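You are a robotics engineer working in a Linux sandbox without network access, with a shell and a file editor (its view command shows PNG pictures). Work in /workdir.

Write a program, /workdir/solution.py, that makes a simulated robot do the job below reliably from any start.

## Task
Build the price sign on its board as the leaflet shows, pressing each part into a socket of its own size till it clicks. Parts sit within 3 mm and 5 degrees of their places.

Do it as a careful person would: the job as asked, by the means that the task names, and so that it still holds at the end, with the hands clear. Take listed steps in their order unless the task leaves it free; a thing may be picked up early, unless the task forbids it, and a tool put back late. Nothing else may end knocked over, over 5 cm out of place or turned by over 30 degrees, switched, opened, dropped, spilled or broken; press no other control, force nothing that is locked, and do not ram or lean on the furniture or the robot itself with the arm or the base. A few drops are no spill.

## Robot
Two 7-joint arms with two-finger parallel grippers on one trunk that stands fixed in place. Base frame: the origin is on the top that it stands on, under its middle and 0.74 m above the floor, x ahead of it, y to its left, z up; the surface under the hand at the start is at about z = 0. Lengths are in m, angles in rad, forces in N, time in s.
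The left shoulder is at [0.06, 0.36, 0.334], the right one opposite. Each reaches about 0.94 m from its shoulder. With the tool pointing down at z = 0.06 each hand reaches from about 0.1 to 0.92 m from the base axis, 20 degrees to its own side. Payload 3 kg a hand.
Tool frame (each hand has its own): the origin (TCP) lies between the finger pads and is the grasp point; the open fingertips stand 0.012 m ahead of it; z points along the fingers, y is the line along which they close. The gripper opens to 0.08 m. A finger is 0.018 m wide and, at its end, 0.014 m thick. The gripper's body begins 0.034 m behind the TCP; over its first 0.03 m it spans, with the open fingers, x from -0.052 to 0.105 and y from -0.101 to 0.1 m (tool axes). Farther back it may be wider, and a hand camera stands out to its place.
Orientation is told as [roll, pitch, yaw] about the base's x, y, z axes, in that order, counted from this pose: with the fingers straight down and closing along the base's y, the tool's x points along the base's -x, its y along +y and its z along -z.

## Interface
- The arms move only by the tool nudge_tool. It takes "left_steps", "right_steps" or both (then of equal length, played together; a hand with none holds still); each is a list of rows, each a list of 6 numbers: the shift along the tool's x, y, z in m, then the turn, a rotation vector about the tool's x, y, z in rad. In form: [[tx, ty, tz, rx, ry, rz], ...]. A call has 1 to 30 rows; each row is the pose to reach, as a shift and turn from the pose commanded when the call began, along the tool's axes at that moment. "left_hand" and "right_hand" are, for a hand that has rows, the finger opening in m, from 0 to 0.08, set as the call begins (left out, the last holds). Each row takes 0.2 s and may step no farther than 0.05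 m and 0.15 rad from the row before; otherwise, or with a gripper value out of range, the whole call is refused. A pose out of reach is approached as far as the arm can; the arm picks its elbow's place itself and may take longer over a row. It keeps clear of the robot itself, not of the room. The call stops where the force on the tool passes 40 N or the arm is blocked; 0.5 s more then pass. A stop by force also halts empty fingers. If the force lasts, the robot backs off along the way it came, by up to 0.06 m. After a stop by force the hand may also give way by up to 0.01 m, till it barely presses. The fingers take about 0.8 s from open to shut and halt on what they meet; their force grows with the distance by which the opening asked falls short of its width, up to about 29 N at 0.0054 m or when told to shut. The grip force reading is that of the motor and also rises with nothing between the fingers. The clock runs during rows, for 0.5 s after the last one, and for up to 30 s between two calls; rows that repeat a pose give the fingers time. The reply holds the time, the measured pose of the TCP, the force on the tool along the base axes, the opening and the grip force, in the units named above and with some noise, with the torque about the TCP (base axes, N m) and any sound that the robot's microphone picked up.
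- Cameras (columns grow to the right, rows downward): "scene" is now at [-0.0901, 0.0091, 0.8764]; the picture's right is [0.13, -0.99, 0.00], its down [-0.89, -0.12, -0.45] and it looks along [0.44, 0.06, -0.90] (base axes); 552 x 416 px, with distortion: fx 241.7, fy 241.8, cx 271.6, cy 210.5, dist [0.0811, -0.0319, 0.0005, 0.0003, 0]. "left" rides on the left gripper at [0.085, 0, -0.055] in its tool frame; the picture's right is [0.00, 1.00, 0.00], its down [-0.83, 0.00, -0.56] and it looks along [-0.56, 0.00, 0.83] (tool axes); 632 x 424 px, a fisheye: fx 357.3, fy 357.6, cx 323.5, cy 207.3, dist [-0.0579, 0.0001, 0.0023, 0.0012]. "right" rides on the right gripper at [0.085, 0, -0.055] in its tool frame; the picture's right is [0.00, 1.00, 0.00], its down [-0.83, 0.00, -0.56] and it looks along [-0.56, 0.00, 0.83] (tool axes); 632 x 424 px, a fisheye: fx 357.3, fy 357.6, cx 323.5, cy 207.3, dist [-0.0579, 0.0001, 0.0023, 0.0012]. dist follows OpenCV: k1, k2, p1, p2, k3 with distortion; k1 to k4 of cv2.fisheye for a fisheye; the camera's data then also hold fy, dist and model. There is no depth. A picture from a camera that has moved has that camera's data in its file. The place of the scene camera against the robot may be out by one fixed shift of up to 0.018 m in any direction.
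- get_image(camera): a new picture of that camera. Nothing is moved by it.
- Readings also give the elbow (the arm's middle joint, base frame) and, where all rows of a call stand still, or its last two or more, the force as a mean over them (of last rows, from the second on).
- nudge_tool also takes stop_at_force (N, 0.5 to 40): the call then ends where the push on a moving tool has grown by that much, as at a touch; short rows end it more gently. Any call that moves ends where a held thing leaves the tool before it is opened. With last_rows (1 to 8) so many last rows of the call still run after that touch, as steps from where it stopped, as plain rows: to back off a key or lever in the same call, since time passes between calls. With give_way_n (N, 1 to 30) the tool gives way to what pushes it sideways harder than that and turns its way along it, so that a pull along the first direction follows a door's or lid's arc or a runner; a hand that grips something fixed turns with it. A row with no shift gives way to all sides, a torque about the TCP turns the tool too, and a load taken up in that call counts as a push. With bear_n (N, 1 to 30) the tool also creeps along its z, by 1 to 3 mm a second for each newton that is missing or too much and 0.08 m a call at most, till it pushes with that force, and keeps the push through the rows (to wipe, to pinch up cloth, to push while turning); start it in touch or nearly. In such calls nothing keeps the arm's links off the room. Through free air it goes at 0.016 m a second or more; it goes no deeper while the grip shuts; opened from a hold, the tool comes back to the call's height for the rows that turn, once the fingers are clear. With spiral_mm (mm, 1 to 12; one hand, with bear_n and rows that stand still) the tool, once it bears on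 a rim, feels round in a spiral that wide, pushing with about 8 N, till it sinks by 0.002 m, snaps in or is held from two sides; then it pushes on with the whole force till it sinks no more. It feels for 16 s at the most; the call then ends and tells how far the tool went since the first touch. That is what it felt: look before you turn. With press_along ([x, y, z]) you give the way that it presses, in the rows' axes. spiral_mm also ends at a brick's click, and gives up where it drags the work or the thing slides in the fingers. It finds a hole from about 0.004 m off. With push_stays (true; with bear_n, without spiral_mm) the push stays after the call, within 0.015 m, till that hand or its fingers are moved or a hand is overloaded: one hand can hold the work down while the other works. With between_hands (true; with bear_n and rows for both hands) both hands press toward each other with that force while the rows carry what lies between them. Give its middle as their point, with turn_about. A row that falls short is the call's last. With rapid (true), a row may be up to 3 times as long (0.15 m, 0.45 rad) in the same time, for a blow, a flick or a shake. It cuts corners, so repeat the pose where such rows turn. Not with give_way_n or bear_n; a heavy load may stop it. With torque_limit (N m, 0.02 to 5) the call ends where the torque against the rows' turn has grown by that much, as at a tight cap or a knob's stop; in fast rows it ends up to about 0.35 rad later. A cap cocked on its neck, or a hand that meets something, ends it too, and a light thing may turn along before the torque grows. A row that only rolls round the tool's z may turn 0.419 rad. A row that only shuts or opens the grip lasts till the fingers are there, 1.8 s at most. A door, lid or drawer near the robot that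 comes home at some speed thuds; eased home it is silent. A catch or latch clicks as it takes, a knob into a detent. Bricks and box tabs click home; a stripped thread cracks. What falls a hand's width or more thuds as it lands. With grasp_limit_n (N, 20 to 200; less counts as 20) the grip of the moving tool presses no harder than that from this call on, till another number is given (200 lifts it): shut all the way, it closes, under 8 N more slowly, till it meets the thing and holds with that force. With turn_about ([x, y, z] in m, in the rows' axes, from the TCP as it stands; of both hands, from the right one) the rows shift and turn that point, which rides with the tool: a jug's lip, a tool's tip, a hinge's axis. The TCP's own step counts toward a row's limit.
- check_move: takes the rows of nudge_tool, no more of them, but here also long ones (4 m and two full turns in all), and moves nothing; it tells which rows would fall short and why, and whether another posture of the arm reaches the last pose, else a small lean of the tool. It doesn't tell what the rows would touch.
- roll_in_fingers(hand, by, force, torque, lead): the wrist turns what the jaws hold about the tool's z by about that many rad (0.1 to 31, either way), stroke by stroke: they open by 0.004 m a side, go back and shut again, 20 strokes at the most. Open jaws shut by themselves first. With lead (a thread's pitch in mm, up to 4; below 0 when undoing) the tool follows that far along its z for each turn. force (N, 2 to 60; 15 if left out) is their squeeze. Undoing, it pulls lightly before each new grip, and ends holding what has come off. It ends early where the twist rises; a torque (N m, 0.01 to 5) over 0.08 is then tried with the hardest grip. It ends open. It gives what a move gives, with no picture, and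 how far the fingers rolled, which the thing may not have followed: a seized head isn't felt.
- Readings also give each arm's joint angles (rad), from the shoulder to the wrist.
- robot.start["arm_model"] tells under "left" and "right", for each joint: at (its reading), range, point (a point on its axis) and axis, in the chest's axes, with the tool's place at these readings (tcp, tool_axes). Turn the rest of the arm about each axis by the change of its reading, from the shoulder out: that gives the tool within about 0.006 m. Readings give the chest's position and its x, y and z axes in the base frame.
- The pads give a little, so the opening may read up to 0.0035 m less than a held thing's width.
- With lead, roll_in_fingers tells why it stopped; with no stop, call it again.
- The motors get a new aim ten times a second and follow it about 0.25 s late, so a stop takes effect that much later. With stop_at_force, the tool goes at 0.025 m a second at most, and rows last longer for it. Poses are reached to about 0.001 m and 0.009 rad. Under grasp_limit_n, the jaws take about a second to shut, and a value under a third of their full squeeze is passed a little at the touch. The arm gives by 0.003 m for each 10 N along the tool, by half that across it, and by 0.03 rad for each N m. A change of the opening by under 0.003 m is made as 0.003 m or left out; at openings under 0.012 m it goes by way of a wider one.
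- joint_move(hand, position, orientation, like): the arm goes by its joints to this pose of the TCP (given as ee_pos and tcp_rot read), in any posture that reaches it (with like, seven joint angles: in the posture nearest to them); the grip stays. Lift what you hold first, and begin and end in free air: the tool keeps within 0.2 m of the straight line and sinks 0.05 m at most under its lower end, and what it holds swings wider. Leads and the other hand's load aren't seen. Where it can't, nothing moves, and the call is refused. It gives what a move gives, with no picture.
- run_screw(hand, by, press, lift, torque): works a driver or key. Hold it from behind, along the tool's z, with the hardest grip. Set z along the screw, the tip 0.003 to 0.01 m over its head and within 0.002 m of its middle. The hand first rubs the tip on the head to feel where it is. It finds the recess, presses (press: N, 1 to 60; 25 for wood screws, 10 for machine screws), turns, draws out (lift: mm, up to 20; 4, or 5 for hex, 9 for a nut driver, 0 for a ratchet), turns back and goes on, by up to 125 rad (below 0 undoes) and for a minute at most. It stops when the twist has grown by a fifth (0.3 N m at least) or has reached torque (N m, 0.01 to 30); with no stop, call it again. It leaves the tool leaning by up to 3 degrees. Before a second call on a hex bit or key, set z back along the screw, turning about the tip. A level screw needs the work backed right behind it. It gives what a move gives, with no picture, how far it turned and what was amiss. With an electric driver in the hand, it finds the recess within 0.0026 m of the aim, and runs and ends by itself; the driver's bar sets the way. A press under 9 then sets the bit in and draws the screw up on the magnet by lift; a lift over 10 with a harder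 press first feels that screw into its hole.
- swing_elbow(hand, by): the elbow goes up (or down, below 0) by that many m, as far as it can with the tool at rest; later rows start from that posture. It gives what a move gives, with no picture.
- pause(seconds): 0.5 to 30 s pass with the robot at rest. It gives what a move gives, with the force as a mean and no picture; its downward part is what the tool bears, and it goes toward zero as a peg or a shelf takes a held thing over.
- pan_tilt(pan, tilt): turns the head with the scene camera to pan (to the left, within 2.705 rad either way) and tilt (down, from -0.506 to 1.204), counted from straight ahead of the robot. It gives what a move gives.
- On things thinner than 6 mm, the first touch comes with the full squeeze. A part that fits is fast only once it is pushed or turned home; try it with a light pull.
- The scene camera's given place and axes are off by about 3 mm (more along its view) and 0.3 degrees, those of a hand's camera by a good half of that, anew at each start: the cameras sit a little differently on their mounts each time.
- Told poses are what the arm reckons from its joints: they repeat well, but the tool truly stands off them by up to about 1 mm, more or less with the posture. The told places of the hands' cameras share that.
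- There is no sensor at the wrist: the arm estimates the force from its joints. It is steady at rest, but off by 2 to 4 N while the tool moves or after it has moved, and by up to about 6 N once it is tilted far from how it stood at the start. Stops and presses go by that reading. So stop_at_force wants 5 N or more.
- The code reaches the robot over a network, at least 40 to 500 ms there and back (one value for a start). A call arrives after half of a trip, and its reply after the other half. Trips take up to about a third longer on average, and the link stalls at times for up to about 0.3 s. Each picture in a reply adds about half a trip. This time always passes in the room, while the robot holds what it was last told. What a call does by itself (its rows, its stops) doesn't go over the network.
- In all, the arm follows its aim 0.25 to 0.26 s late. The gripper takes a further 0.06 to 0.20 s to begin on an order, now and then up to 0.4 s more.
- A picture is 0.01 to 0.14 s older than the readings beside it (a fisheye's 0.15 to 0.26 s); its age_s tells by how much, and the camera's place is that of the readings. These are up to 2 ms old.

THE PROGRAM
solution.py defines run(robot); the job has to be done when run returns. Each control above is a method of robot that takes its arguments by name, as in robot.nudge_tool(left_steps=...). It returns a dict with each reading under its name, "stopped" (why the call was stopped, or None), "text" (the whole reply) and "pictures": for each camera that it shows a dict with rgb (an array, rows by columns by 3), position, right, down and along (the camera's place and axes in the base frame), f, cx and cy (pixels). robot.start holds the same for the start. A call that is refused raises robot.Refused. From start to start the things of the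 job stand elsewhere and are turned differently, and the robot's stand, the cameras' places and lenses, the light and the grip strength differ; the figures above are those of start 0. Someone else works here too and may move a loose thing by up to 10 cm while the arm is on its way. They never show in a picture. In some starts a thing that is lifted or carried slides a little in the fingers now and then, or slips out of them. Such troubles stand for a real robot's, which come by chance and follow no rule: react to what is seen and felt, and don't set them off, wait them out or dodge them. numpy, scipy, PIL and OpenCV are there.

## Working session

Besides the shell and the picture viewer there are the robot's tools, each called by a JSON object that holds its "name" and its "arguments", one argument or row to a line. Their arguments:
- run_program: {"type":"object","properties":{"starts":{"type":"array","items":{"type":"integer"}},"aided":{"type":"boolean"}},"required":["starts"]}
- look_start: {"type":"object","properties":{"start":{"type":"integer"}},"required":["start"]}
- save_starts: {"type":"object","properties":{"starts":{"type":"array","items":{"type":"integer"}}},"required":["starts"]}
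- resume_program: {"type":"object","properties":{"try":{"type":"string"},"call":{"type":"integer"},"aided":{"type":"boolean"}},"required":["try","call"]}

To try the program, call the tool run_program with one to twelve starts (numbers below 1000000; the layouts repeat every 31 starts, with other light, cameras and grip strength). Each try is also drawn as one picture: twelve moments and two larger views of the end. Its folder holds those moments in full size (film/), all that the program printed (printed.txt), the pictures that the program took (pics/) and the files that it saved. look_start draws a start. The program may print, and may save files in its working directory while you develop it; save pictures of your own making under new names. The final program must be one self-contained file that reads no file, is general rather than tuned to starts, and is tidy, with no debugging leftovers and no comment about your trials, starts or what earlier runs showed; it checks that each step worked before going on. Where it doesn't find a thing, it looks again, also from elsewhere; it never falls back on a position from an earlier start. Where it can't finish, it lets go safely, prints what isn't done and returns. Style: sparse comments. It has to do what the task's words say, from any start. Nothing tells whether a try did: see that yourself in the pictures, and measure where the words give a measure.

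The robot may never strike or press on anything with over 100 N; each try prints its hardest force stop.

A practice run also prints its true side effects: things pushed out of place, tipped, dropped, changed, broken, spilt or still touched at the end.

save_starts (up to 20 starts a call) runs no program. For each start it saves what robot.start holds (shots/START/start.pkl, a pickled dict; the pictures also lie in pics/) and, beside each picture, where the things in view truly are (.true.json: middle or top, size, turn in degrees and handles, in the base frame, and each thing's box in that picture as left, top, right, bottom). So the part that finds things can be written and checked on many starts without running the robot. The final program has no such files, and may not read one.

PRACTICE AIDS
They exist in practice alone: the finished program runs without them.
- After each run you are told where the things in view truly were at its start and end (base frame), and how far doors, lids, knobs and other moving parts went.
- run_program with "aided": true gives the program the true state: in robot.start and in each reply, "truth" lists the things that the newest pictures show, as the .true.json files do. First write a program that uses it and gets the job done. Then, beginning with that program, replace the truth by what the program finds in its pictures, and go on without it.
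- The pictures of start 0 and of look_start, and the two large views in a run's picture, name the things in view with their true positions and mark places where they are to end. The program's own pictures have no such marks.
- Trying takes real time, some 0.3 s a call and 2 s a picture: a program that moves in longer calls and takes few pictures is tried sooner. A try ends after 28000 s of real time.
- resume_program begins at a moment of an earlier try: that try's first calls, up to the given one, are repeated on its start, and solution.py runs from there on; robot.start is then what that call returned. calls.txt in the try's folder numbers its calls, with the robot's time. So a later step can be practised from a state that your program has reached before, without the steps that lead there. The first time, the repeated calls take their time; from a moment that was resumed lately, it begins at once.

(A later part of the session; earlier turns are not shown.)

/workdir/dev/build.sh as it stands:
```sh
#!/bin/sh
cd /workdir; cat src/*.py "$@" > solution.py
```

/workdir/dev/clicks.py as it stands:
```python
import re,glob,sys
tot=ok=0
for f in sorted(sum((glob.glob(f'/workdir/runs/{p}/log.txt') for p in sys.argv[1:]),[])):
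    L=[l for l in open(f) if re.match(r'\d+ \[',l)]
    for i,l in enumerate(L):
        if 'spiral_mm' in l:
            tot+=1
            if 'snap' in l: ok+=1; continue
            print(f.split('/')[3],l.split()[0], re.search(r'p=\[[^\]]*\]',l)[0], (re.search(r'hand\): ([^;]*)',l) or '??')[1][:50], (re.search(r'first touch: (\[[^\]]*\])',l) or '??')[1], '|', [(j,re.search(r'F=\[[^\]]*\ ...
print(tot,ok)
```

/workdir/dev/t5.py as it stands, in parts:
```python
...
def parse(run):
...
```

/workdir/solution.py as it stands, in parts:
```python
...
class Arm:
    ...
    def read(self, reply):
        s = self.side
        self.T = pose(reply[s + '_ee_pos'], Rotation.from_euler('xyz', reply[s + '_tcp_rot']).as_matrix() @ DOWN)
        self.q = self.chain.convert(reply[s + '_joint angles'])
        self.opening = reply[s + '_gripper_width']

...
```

View /workdir/dev/m0.png

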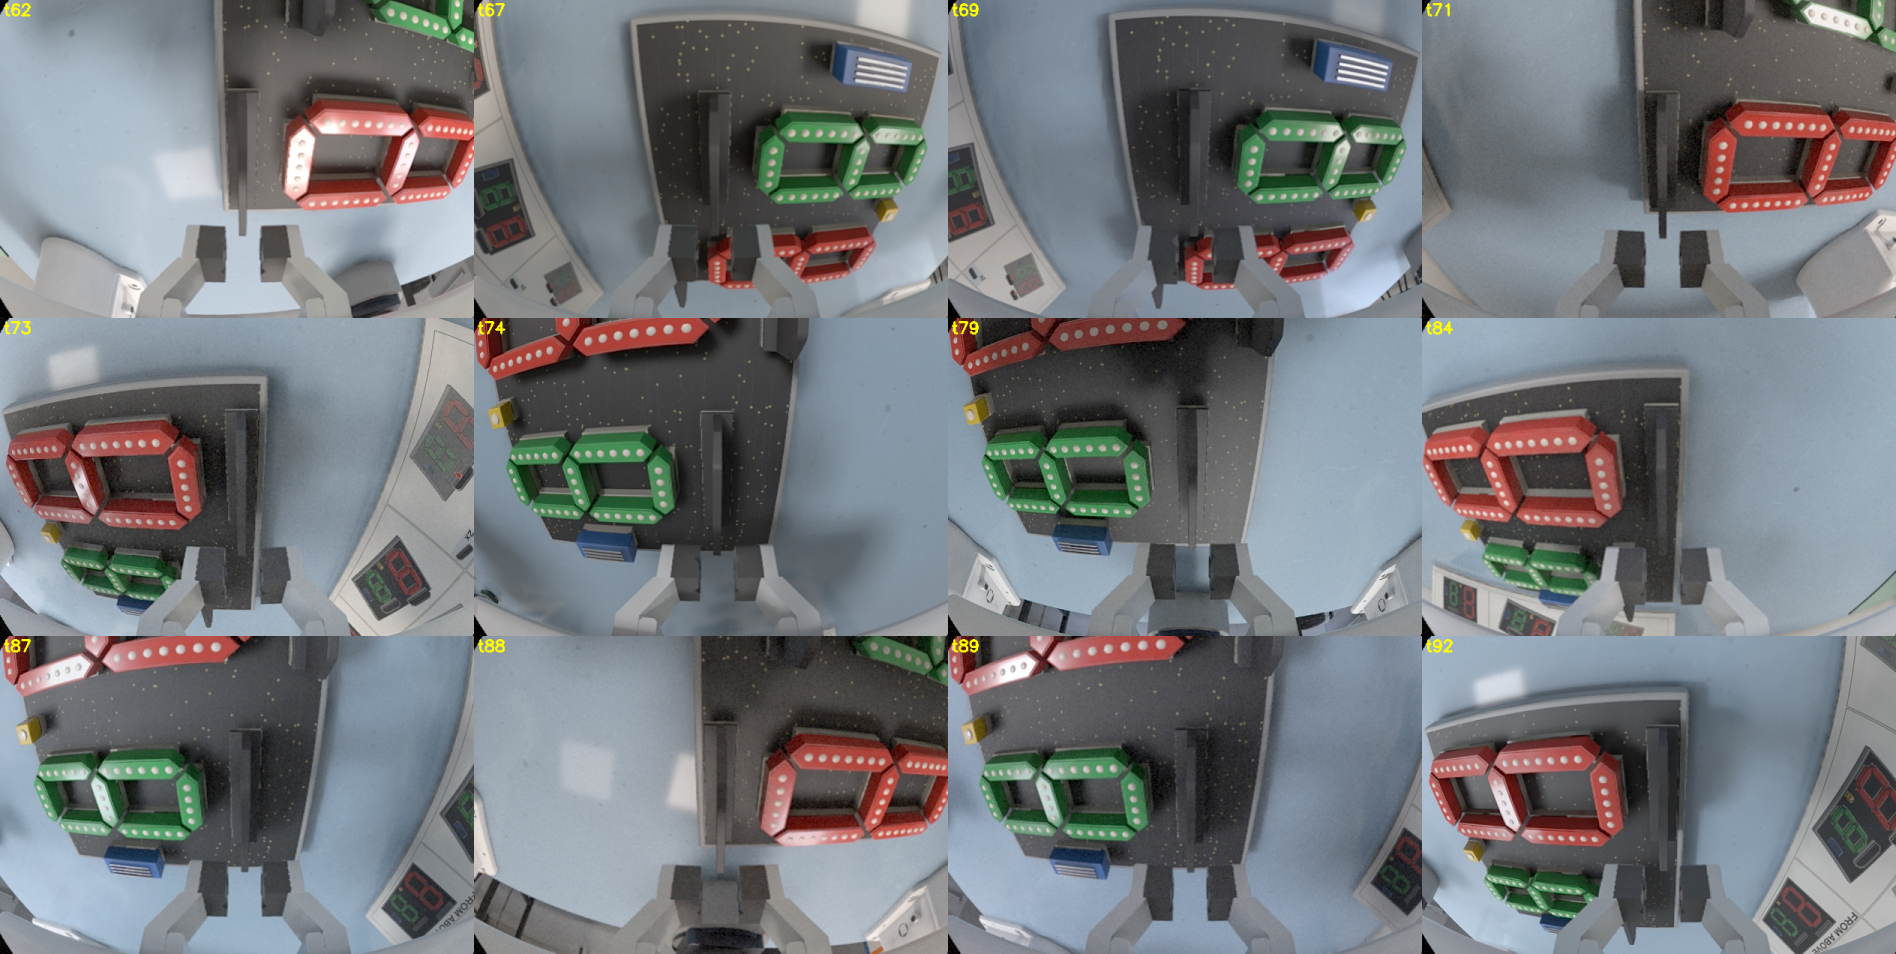

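```bash
cd /workdir/dev; export OMP_NUM_THREADS=1; python3 clicks.py '031_*' | tail -30 | cut -c1-200; (python3 fake.py $(seq 0 2 30) > f0.txt 2>&1 &  python3 fake.py $(seq 1 2 29) > f1.txt 2>&1; wait); sort -n f0.txt f1.txt | cut -c1-200
```

```text
031_start62 217 p=[215.9  57.   37.9] it sank and bears again, or is held from two sides [-0.0008, -0.0014, -0.0011] | [(1, 'F=[-0.2, -1.2, 1.3]', 'stop', 'SNAP')]
031_start62 464 p=[307.4  23.2  38.9] it sank and bears again, or is held from two sides [-0.0006, -0.0011, -0.0043] | [(1, 'F=[0.2, -0.1, 0.3]', 'stop', 'SNAP')]
031_start71 277 p=[177.2 212.1  39.5] it sank and bears again, or is held from two sides [-0.0003, -0.0008, 0.0001] | [(1, 'F=[0.5, -2.0, 4.4]', 'stop', ''), (7, 'F=[0.7, 0.3, 1.8]', 'stop', 'SNAP')]
031_start71 479 p=[227.6 100.3  38.1] it sank and bears again, or is held from two sides [-0.0004, -0.0007, -0.0043] | [(1, 'F=[-0.8, -1.4, 2.3]', 'stop', 'SNAP')]
031_start73 198 p=[339.4 500.1  38.7] it sank and bears again, or is held from two sides [-0.0008, 0.0003, 0.0] | [(1, 'F=[-0.2, -1.0, 4.6]', 'stop', ''), (7, 'F=[-1.6, -0.4, 2.6]', 'stop', 'SNAP')]
031_start73 355 p=[270.4 445.5  38. ] it sank and bears again, or is held from two sides [0.0001, 0.0, -0.0042] | [(1, 'F=[-0.5, -2.5, -2.4]', 'stop', 'SNAP')]
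031_start73 607 p=[300.5 382.4  38.9] it sank and bears again, or is held from two sides [0.0001, 0.0001, -0.0041] | [(1, 'F=[0.4, 0.0, 0.0]', 'stop', ''), (2, 'F=[0.1, 0.6, -0.6]', '', 'SNAP')]
031_start73 699 p=[273.1 410.   37.2] the force on the tool passed its limit at 40 N (th [-0.0003, -0.0002, 0.0001] | [(1, 'F=[-1.1, 0.0, 3.6]', 'stop', ''), (7, 'F=[-2.3, -0.4, 4.7]', 'stop', 'SNAP')
031_start74 248 p=[ 39.  721.9  39. ] it sank and bears again, or is held from two sides [-0.0001, -0.0005, -0.0043] | [(1, 'F=[-0.4, 1.1, 1.5]', 'stop', 'SNAP')]
031_start74 665 p=[167.1 605.1  38.1] it sank and bears again, or is held from two sides [-0.0001, 0.0003, -0.0001] | [(1, 'F=[1.5, 1.2, 1.2]', 'stop', ''), (2, 'F=[0.7, 1.1, -0.8]', '', 'SNAP')]
031_start74 709 p=[124.4 616.3  38.7] it sank and bears again, or is held from two sides [-0.0008, -0.0007, -0.0041] | [(1, 'F=[1.1, 2.2, 5.7]', 'stop', ''), (7, 'F=[2.4, 0.0, 2.5]', 'stop', 'SNAP')]
031_start74 733 p=[210.4 622.7  38.9] it sank and bears again, or is held from two sides [-0.0003, -0.0006, -0.0011] | [(1, 'F=[1.0, 2.0, 3.8]', 'stop', ''), (7, 'F=[2.0, 0.1, 3.8]', 'stop', 'SNAP')]
031_start79 225 p=[367.1 115.1  37. ] it sank and bears again, or is held from two sides [-0.0003, -0.0016, -0.0011] | [(1, 'F=[1.7, 0.0, 0.1]', 'stop', 'SNAP')]
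031_start84 361 p=[407.4 361.9  37.5] it sank and bears again, or is held from two sides [0.0001, 0.0, -0.0028] | [(1, 'F=[-0.6, 0.9, 8.0]', 'stop', ''), (7, 'F=[0.6, 1.2, 0.8]', 'stop', 'SNAP')]
031_start84 535 p=[464.2 312.5  40.6] it sank and bears again, or is held from two sides [-0.0038, -0.004, -0.0041] | [(1, 'F=[0.9, -1.3, 0.0]', 'stop', '')]
031_start84 586 p=[469.6 305.4  43.1] it sank and bears again, or is held from two sides [-0.0008, -0.0024, -0.0009] | [(8, 'F=[0.3, -1.0, 0.3]', 'stop', 'SNAP')]
031_start87 509 p=[299.6   8.6  43.6] it sank and bears again, or is held from two sides [-0.001, -0.0008, -0.0006] | [(8, 'F=[0.5, 1.2, 1.4]', 'stop', 'SNAP')]
031_start87 580 p=[239.9 117.6  37.6] the force on the tool passed its limit at 40 N (th [-0.0005, -0.0001, 0.0007] | [(1, 'F=[-0.2, 0.8, 4.0]', 'stop', ''), (7, 'F=[0.5, 1.0, 0.5]', 'stop', 'SNAP')]
031_start88 312 p=[152.8 -20.8  39.7] it sank and bears again, or is held from two sides [0.0001, 0.0003, -0.0023] | [(1, 'F=[-3.6, 1.6, 11.5]', 'stop', ''), (7, 'F=[-3.4, 2.0, 0.5]', 'stop', 'SNAP')]
031_start88 596 p=[350.5 -17.   43.8] it sank and bears again, or is held from two sides [0.0004, -0.0027, -0.0007] | [(8, 'F=[-1.0, 0.4, 2.7]', 'stop', 'SNAP')]
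031_start88 698 p=[157.1  46.9  48.8] ? [-0.0019, -0.0035, -0.0003] | [(1, 'F=[1.1, -0.1, 1.5]', 'stop', 'SNAP')]
031_start89 427 p=[235.1  53.   38.3] the force on the tool passed its limit at 40 N (th [-0.0013, -0.0009, -0.0038] | [(1, 'F=[-2.2, 1.4, 0.8]', 'stop', 'SNAP')]
031_start92 252 p=[276.6 190.8  37.7] it sank and bears again, or is held from two sides [-0.0003, -0.0012, -0.0011] | [(1, 'F=[-0.7, -0.3, 2.3]', 'stop', 'SNAP')]
031_start92 474 p=[266.3  77.   38.9] it sank and bears again, or is held from two sides [-0.0004, -0.0015, -0.0012] | [(1, 'F=[0.2, -0.5, 0.9]', 'stop', 'SNAP')]
220 196
0 29s moves 158 short 0 max 5.0 {'detour': 3, 'shift [37.  0.  0.] at 6 True': 1, 'long red [199. 359.] g1.4': 1}  
1 33s moves 166 short 0 max 5.0 {'detour': 5, 'long gree[ 171. -265.] g1.5': 1}  
2 35s moves 180 short 0 max 7.9 {'detour': 6, 'long red [159. 254.] g1.6': 1, 'yellow do[500. 232.] g2.1': 1, 'visor[154. 505.] g1.2': 1}  
3 36s moves 168 short 0 max 4.7 {'detour': 7, 'long red [487.  25.] g1.6': 1, 'long red [562. 273.] g1.5': 1, 'blue driv[ 215. -331.] g2.0': 1}  
4 26s moves 166 short 0 max 3.9 {'short gre[ 265. -376.] g1.2': 1, 'detour': 1}  
5 33s moves 168 short 0 max 7.0 {'detour': 5, 'short gre[ 145. -435.] g3.9': 1}  
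6 27s moves 165 short 0 max 6.2 {'yellow do[178. 291.] g3.1': 1, 'detour': 2}  
7 32s moves 166 short 0 max 8.1 {'detour': 5, 'long red [102.  20.] g1.5': 1, 'long gree[  63. -222.] g1.4': 1, 'long gree[ 138. -440.] g3.9': 1}  
8 31s moves 171 short 0 max 4.2 {'detour': 5}  
9 44s moves 175 short 0 max 5.0 {'short red[254. 368.] g1.2': 1, 'detour': 4, 'shift [  19.05  -11.   -200.  ] at 6 True': 1}  
10 29s moves 181 short 0 max 5.1 {'short red[202. 373.] g1.2': 1, 'detour': 4}  
11 36s moves 197 short 0 max 7.8 {'detour': 8, 'short red[172. 312.] g2.0': 1, 'shift [37.  0.  0.] at 9 True': 1}  
12 43s moves 211 short 0 max 10.8 {'detour': 16, 'long gree[ 98. 457.] g3.6': 1}  
13 25s moves 163 short 0 max 4.2 {'detour': 4, 'short gre[ 245. -424.] g1.2': 1}  
14 25s moves 167 short 0 max 4.9 {'detour': 4, 'shift [22.  0.  0.] at 15 True': 1}  
15 30s moves 176 short 0 max 5.8 {'detour': 6, 'long red [568. 368.] g1.5': 1, 'short gre[ 117. -247.] g2.0': 1, 'visor[204. 485.] g1.2': 1}  
16 28s moves 158 short 1 max 4.4 {'detour': 4, 'visor[260. 328.] g1.4': 1}  
17 27s moves 170 short 1 max 6.4 {'detour': 6, 'long red [204. 314.] g1.4': 1, 'long red [216. 417.] g1.4': 1, 'short gre[ 144. -279.] g2.5': 1}  
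18 22s moves 176 short 0 max 4.2 {'long red [156.  31.] g1.2': 1, 'detour': 4}  
19 27s moves 161 short 0 max 3.7 {'detour': 2, 'short red[551. 362.] g1.5': 1}  
20 21s moves 163 short 0 max 4.2 {'detour': 2}  
21 21s moves 155 short 0 max 4.8 {'short red[173. 265.] g1.4': 1, 'detour': 3, 'shift [-11.    19.05   0.  ] at 17 True': 1}  
22 29s moves 184 short 0 max 5.3 {'short red[185. 466.] g1.2': 1, 'detour': 5, 'short red[118. 477.] g1.4': 1, 'long gree[102. -25.] g1.2': 1}  
23 26s moves 174 short 0 max 5.2 {'detour': 8, 'long red [197. 295.] g1.5': 1, 'blue driv[128.   4.] g1.9': 1}  
24 23s moves 172 short 0 max 4.4 {'detour': 6, 'long red [540. 153.] g1.5': 1}  
25 23s moves 170 short 0 max 7.6 {'detour': 2, 'yellow do[171. 395.] g2.8': 1}  
26 35s moves 185 short 0 max 6.6 {'detour': 7, 'shift [ 32.04 -18.5    0.  ] at 5 True': 1, 'long red [236. 408.] g1.2': 1, 'short gre[ 217. -412.] g1.9': 1}  
27 25s moves 164 short 0 max 5.1 {'short red[197. 280.] g1.5': 1, 'detour': 4, 'short gre[ 186. -275.] g1.5': 1}  
28 29s moves 194 short 0 max 4.9 {'long red [120. 501.] g1.4': 1, 'detour': 4}  
29 26s moves 152 short 0 max 3.4 {'detour': 2, 'there is no place for the long green bar': 1}  
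30 25s moves 164 short 0 max 5.5 {'detour': 3, 'visor[205. 367.] g2.6': 1}  
```

```bash
cd /workdir; dev/build.sh; python3 - <<'E'
import ast,re,collections
s=open('solution.py').read(); t=ast.parse(s)
names=collections.Counter(re.findall(r'[A-Za-z_]\w*',s))
print('once:',[n.name for n in ast.walk(t) if isinstance(n,(ast.FunctionDef,ast.ClassDef)) and names[n.name]==1])
print('globals once:',[x.id for n in t.body if isinstance(n,ast.Assign) for tg in n.targets for x in ast.walk(tg) if isinstance(x,ast.Name) and names[x.id]==1])
for f in ast.walk(t):
    if isinstance(f,ast.FunctionDef):
        st={x.id for x in ast.walk(f) if isinstance(x,ast.Name) and isinstance(x.ctx,ast.Store)}|{a.arg for a in f.args.args}
        ld={x.id for x in ast.walk(f) if isinstance(x,ast.Name) and isinstance(x.ctx,ast.Load)}
        if st-ld-{'_','self'}: print(f.name,st-ld-{'_','self'})
attrs=collections.Counter((x.attr,type(x.ctx).__name__) for x in ast.walk(t) if isinstance(x,ast.Attribute))
print('attrs never read',[a for a,c in attrs if c=='Store' and (a,'Load') not in attrs])
L=s.split('\n'); print(len(L),[sum(len(l)>n for l in L) for n in (100,110,120,130,140)])
print([i for i in range(len(L)-3) if not any(L[i:i+3])])
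E
grep -n '.\{121,\}' src/*.py | cut -d: -f1 | uniq -c; which pyflakes black flake8 pycodestyle; grep -n '#' solution.py | grep -v -- '-----' | cut -c1-170
```

```text
once: ['__iter__']
globals once: []
attrs never read []
2100 [243, 140, 60, 22, 4]
[313, 314]
      2 src/b_shape.py
      1 src/c_cam.py
      1 src/d_things.py
     10 src/d_vision.py
      6 src/d_world.py
      5 src/d_y_traces.py
      1 src/e_arm.py
      3 src/f_plan.py
     12 src/f_plan2.py
      1 src/g_hand.py
     18 src/h_job.py
319:# A part's frame: origin under its black foot, x along its length, z up as it sits in its socket.
339:        self.shape.solids += trim  # It hides edges, but bears nothing.
373:# In the leaflet's order; sockets in mm and degrees from the board's middle.
391:# The board's frame lies at the top of its rims.
403:# Points of the hand, and how far the robot keeps each from the axis of an arm's foot.
406:# The leaflet's frame lies in the middle of its lower edge, x pointing to its back.
810:        # Black plastic is warmer than the blue table in shadow. Dim rims show as ridges.
876:UPRIGHT_ARM = 0.1  # With less lean in the second joint, the first and third may end anywhere.
877:# Balls that cover the right arm (the left is its mirror image), as (frame, x, y, z, radius); frame 0 is the base, 8 the tool.
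1133:# G is the tool's pose in the part's frame.
1138:# Tilts of the hand, camera up, with the lift that each needs to keep the hand's body off the table.
1427:        self.missed = []  # The widths of grips that failed since the last part went home.
1428:        self.presses = 0  # Pressing and lifting take turns on a part that lies over its socket.
1434:    # ---- getting about
1497:    # ---- finding things
1578:    # ---- choosing a way
1692:    # ---- making room
1745:    # ---- handling a part
2030:    # ---- the wholewhich: no pyflakes in (/usr/local/sbin:/usr/local/bin:/usr/sbin:/usr/bin:/sbin:/bin)
which: no black in (/usr/local/sbin:/usr/local/bin:/usr/sbin:/usr/bin:/sbin:/bin)
which: no flake8 in (/usr/local/sbin:/usr/local/bin:/usr/sbin:/usr/bin:/sbin:/bin)
which: no pycodestyle in (/usr/local/sbin:/usr/local/bin:/usr/sbin:/usr/bin:/sbin:/bin)
```

```bash
cd /workdir; cp solution.py /tmp/before_wrap.py; grep -n '.\{121,\}' src/*.py | sed -E 's/^src.//; s/\.py//'
```

```text
b_shape:40:    return Solid(np.array([np.insert(np.array(p, float), 'xyz'.index(axis), h) for p in outline for h in span]) * MM, colour)
b_shape:77:            whole.P, whole.colour = np.vstack([whole.P, apply(T, shape.P[keep][::2])]), np.r_[whole.colour, shape.colour[keep][::2]]
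c_cam:33:            x, y = x * g + 2 * k[2] * x * y + k[3] * (r2 + 2 * x * x), y * g + k[2] * (r2 + 2 * y * y) + 2 * k[3] * x * y
d_things:64:              [box(43.4, 17.4, (6, 19.5), 'blue'), box(32, 14, (19.5, 20), 'metal')], trim=[box(34, 13, (19.5, 23), 'metal')]),
d_vision:75:        off = np.min([abs(beyond(apply(inv(S), G), kind.foot) - 1.3 * MM) for kind in KINDS for S in kind.sockets], axis=0)
d_vision:78:    found = [peak(match(dark, P, plate, 0.18, a) + match(ridges, P, rims, 0.18, a), P, a) for a in np.arange(0, 6.28, 0.05)]
d_vision:96:    return max((peak(match(pale, P, edge, 0.27, a) * near, P, a) for a in np.arange(-0.3, 0.3, 0.012)), key=lambda f: f[0])
d_vision:134:    return {c: ndimage.binary_propagation(m, np.ones((3, 3)), morph(m | faint[c], cv2.MORPH_CLOSE, 1 if c == 'blue' else 5))
d_vision:154:        around = cv2.morphologyEx(cv2.medianBlur(np.minimum(picture[..., 2], 1.2), 5), cv2.MORPH_CLOSE, np.ones((65, 65)))
d_vision:162:            n, labels, _, middles = cv2.connectedComponentsWithStats(np.uint8(morph(mask, cv2.MORPH_OPEN, 15 if colour == 'black' else 5)))
d_vision:165:                if self.near[int(middles[i, 1]), int(middles[i, 0])] and own.sum() > 70 and self.shown[own].mean() > 0.3:
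d_vision:171:        reach = (np.linalg.norm(P[..., :2] - apply(T, kind.middle)[:2], axis=2) < kind.length / 2 + 0.03) & self.shown[::2, ::2]
d_vision:203:        guesses = [(kind, settle(self.view, kind, f.T, (3, 2))) for kind, f in sorted(guesses, key=lambda g: -g[1].score)[:4]]
d_vision:204:        return max((Part(kind, f.T, f.score * self.overlap(kind, f.T)) for kind, f in guesses), key=lambda p: p.score, default=None)
d_world:41:        return MAST + ARM_FEET + self.stands + [PLATE.moved(self.board)] + rims + [s for k, T in parts for s in k.shape.at(T)]
d_world:55:        return fit(view, self.shape, T, [slack, slack, slack / 2, slack * 2, slack * 2, slack * 8], view.solids + list(others), reaches)
d_world:90:        self.strays = [s for s in self.strays if all(distance(s.V.mean(0), middle(p)) > p.kind.length / 2 + 0.015 for p in self.loose)]
d_world:94:        """The part that best explains what is amiss in these views, and the free socket that it stands in; each may be None."""
d_world:98:        rate, socket = max(((rating(traces, (self.board @ S)[None])[0], S) for S in self.free_sockets(kind)), key=lambda r: r[0])
d_world:117:        same = [old for old in self.loose if distance(middle(old), middle(new)) < (reach if old.kind.colour == new.kind.colour else 0.01)]
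d_y_traces:15:        shown = view.shows(self.hit.reshape(-1, 3)).reshape(depth.shape) & is_ours(self.hit, 0.13) & (expected != 'hand')
d_y_traces:27:        self.worth = {'black': (1.0 * (morph(black, cv2.MORPH_ERODE, 7)[::2, ::2] & bright & plain) - ~black[::2, ::2]) * shown}
d_y_traces:40:        u, v = np.moveaxis(np.clip(self.view.project(P) / 2 + 0.5, 0, np.array(self.depth.shape[::-1]) - 1).astype(int), -1, 0)
d_y_traces:68:        i, j = np.moveaxis(np.clip((P[..., :2] + X[:, None, :2] - low) / step + 0.5, 0, np.array(ground.shape) - 1).astype(int), -1, 0)
d_y_traces:80:        X = np.vstack([X[order], X[rng.choice(order, 500)] + spread * rng.normal(0, [0.008, 0.008, 0.35, 0.2, 0.8], (500, 5))])
e_arm:8:# Balls that cover the right arm (the left is its mirror image), as (frame, x, y, z, radius); frame 0 is the base, 8 the tool.
f_plan:7:    rows = [(s * x, y, z, 16) for x, z in ((13, -46), (20, -62), (20, -88)) for s in (-1, 1) for y in np.linspace(-90, 90, 8)]
f_plan:10:    tip = [(x, y, 10.5, 3) for x in (-7.5, 0, 7.5) for y in (1.5, 7, 12.5)] + [(x, y, z, 3.5) for x in (-7.5, 7.5) for y, z in (
f_plan:127:    return 0.1 / np.maximum(chain.margin(Q), 0.01) + 0.12 * (Q[:, 2] ** 2 + Q[:, 4] ** 2) + 3 * np.maximum(Q[:, 3] + 1, 0)
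f_plan2:38:    return [Grip(aimed([0, 0, TIP_GAP + dip(tilt)], -UP, [1, 0, 0]) @ spin('z', half) @ spin('y', tilt), 0.0136, 0.021, 4 * abs(tilt))
f_plan2:47:    return [Grip(side @ aimed([x, TIP_GAP + dip(tilt), 0.00425], [0, -1, 0], [1, 0, 0]) @ spin('z', half) @ spin('y', tilt),
f_plan2:48:                 0.0085, 0.021, abs(tilt) + 25 * abs(x)) for x in (0, 0.025, -0.025) for tilt, _ in LEANS for half in (0, np.pi)]
f_plan2:57:    for axis, off, skew, (tilt, lift), up in itertools.product((0, 1), (0, 0.2, -0.2, 0.36, -0.36), (0, 0.35, -0.35), LEANS, raises):
f_plan2:71:                cost = abs(tilt) + 3 * abs(off) + 3 * abs(skew) + 0.6 * (axis == 0) + 150 * lift + 1.8 * abs(up) / size[2]
f_plan2:72:                out += [Grip(inv(part.T) @ T, width * (1 - abs(skew) / 2), min(width + spare, 0.08), cost + 80 * (spares[0] - spare))
f_plan2:80:    yaw, tilt, off, aside, back, up = rng.uniform([0, -0.5, -0.45, -0.032, -0.011, 0], [2 * np.pi, 1.05, 0.45, 0.032, -0.003, 0.006], (count, 6)).T
f_plan2:83:    T[:, :3, 3] = middle(part) + np.outer(off * part.kind.length, along) + aside[:, None] * R[:, :, 1] + back[:, None] * R[:, :, 2]
f_plan2:90:    return [Grip(inv(part.T) @ S, 0, 0.08, 1 + S[2, 2] + 2 * abs(S[:3, 1] @ along) + 0.3 / b) for S, b in zip(T, bite) if b > 0.06]
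f_plan2:108:    return Ways(np.vstack([o[0] for o in options]), np.concatenate([o[1] for o in options]), [o[2] for o in options for _ in o[0]])
f_plan2:112:    """Postures at the first pose from which the hand slides clear of all things through the others, with their costs."""
f_plan2:117:    if apart(end, pose(arm.chain.base)) > 0.95 or clutter.hand_gap(poses, hand).min() < 0 or clutter.hand_gap(path(0.012), hand).min() < 0:
g_hand:138:            path = self.load and route(self.chain, self.q, Q[best], fenced(Q[best]), 2 * tries) or route(self.chain, self.q, Q[best], room, tries)
h_job:142:        places = [np.array([x, bench.leaflet[1, 3] + y, 0]) for x in (0.12, 0.31, 0.5) for y in (-0.44, -0.22, 0, 0.22, 0.44)]
h_job:229:            if room[i] > kind.length / 2 + 0.008 and len(chosen) < 8 and all(distance(grid[i], p) > 0.05 for p in chosen):
h_job:267:        return [Plan(8 + ways.cost.min(), arm, part, ways, None) for arm, ways in self.takes(part, sweeps(part, clutter, self.rng), clutter)]
h_job:271:        for planner, give, easy in ((self.direct, 0, 4.5), (self.detour, 0, 9), (self.detour, GIVE / 2, 12), (self.detour, GIVE, 12),
h_job:287:        for kind, socket in sorted(((k, S) for k in KINDS for S in bench.free_sockets(k)), key=lambda s: (board @ s[1])[0, 3]):
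h_job:288:            grips = [g for arm in self.arms for g in self.seating_grips(arm, kind, board, [socket], clutter) if g.width == kind.waist]
h_job:301:        for turn, far, angle in itertools.product((0, 0.2, -0.2, 0.38, -0.38), (0.037, 0.022), np.arange(12) * np.pi / 6):
h_job:304:            cost = 20 * far + 3 * abs(turn) + 1.5 * sum(beyond(apply(inv(board), V), BOARD).min() < 0.004 for V in loose)
h_job:314:        for arm, ways in self.takes(handle, grips, Clutter(bench.furniture()), nudged(bench.board, step) @ inv(bench.board)):
h_job:378:        bench.forget(*[p for p in bench.loose if distance(middle(p), middle(part)) < 0.015 and p.kind.colour == kind.colour])
h_job:383:            for arm, ways in self.takes(part, grips + plate_grips(part), clutter) or self.takes(part, sweeps(part, clutter, self.rng), clutter):
h_job:413:        grips = [Grip(aimed([0, 0, kind.height + 0.012], -UP, side), 0, 0, 0) for side in np.c_[CIRCLE[::4], np.zeros(4)]]
h_job:452:        places = list(itertools.product((0.28, 0.35, 0.42), np.arange(-0.3, 0.41, 0.1), (0.125, 0.2), (-0.7, 0, 0.7), (0.55, 0.9, 1.57)))
h_job:453:        prior = np.array([2 * distance(np.array([x, y, 0]), between) + 8 * z + 2 * bench.on_board(np.array([x, y, 0]), 0.05)
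h_job:468:                    options.append((Q[near], cost[near] + prior[i] + (takes.cost + 0.5 * effort(takes.Q, taker.q)).min(), None))
h_job:504:            if taker.slide(goal @ pose([0, 0, -kind.height])) and taker.slide(goal, stop_at_force=12) and taker.grasp(grip.width):
h_job:594:        f = fit(view, kind.shape, seat, [0.3 * MM, 0.3 * MM, 3 * MM, 0.03, 0.03, 0.02], view.solids + [PLATE.moved(board.T)])
h_job:623:        seating = {arm: self.seating_grips(arm, kind, bench.board, bench.free_sockets(kind), bench.clutter()) for arm in self.arms}
```

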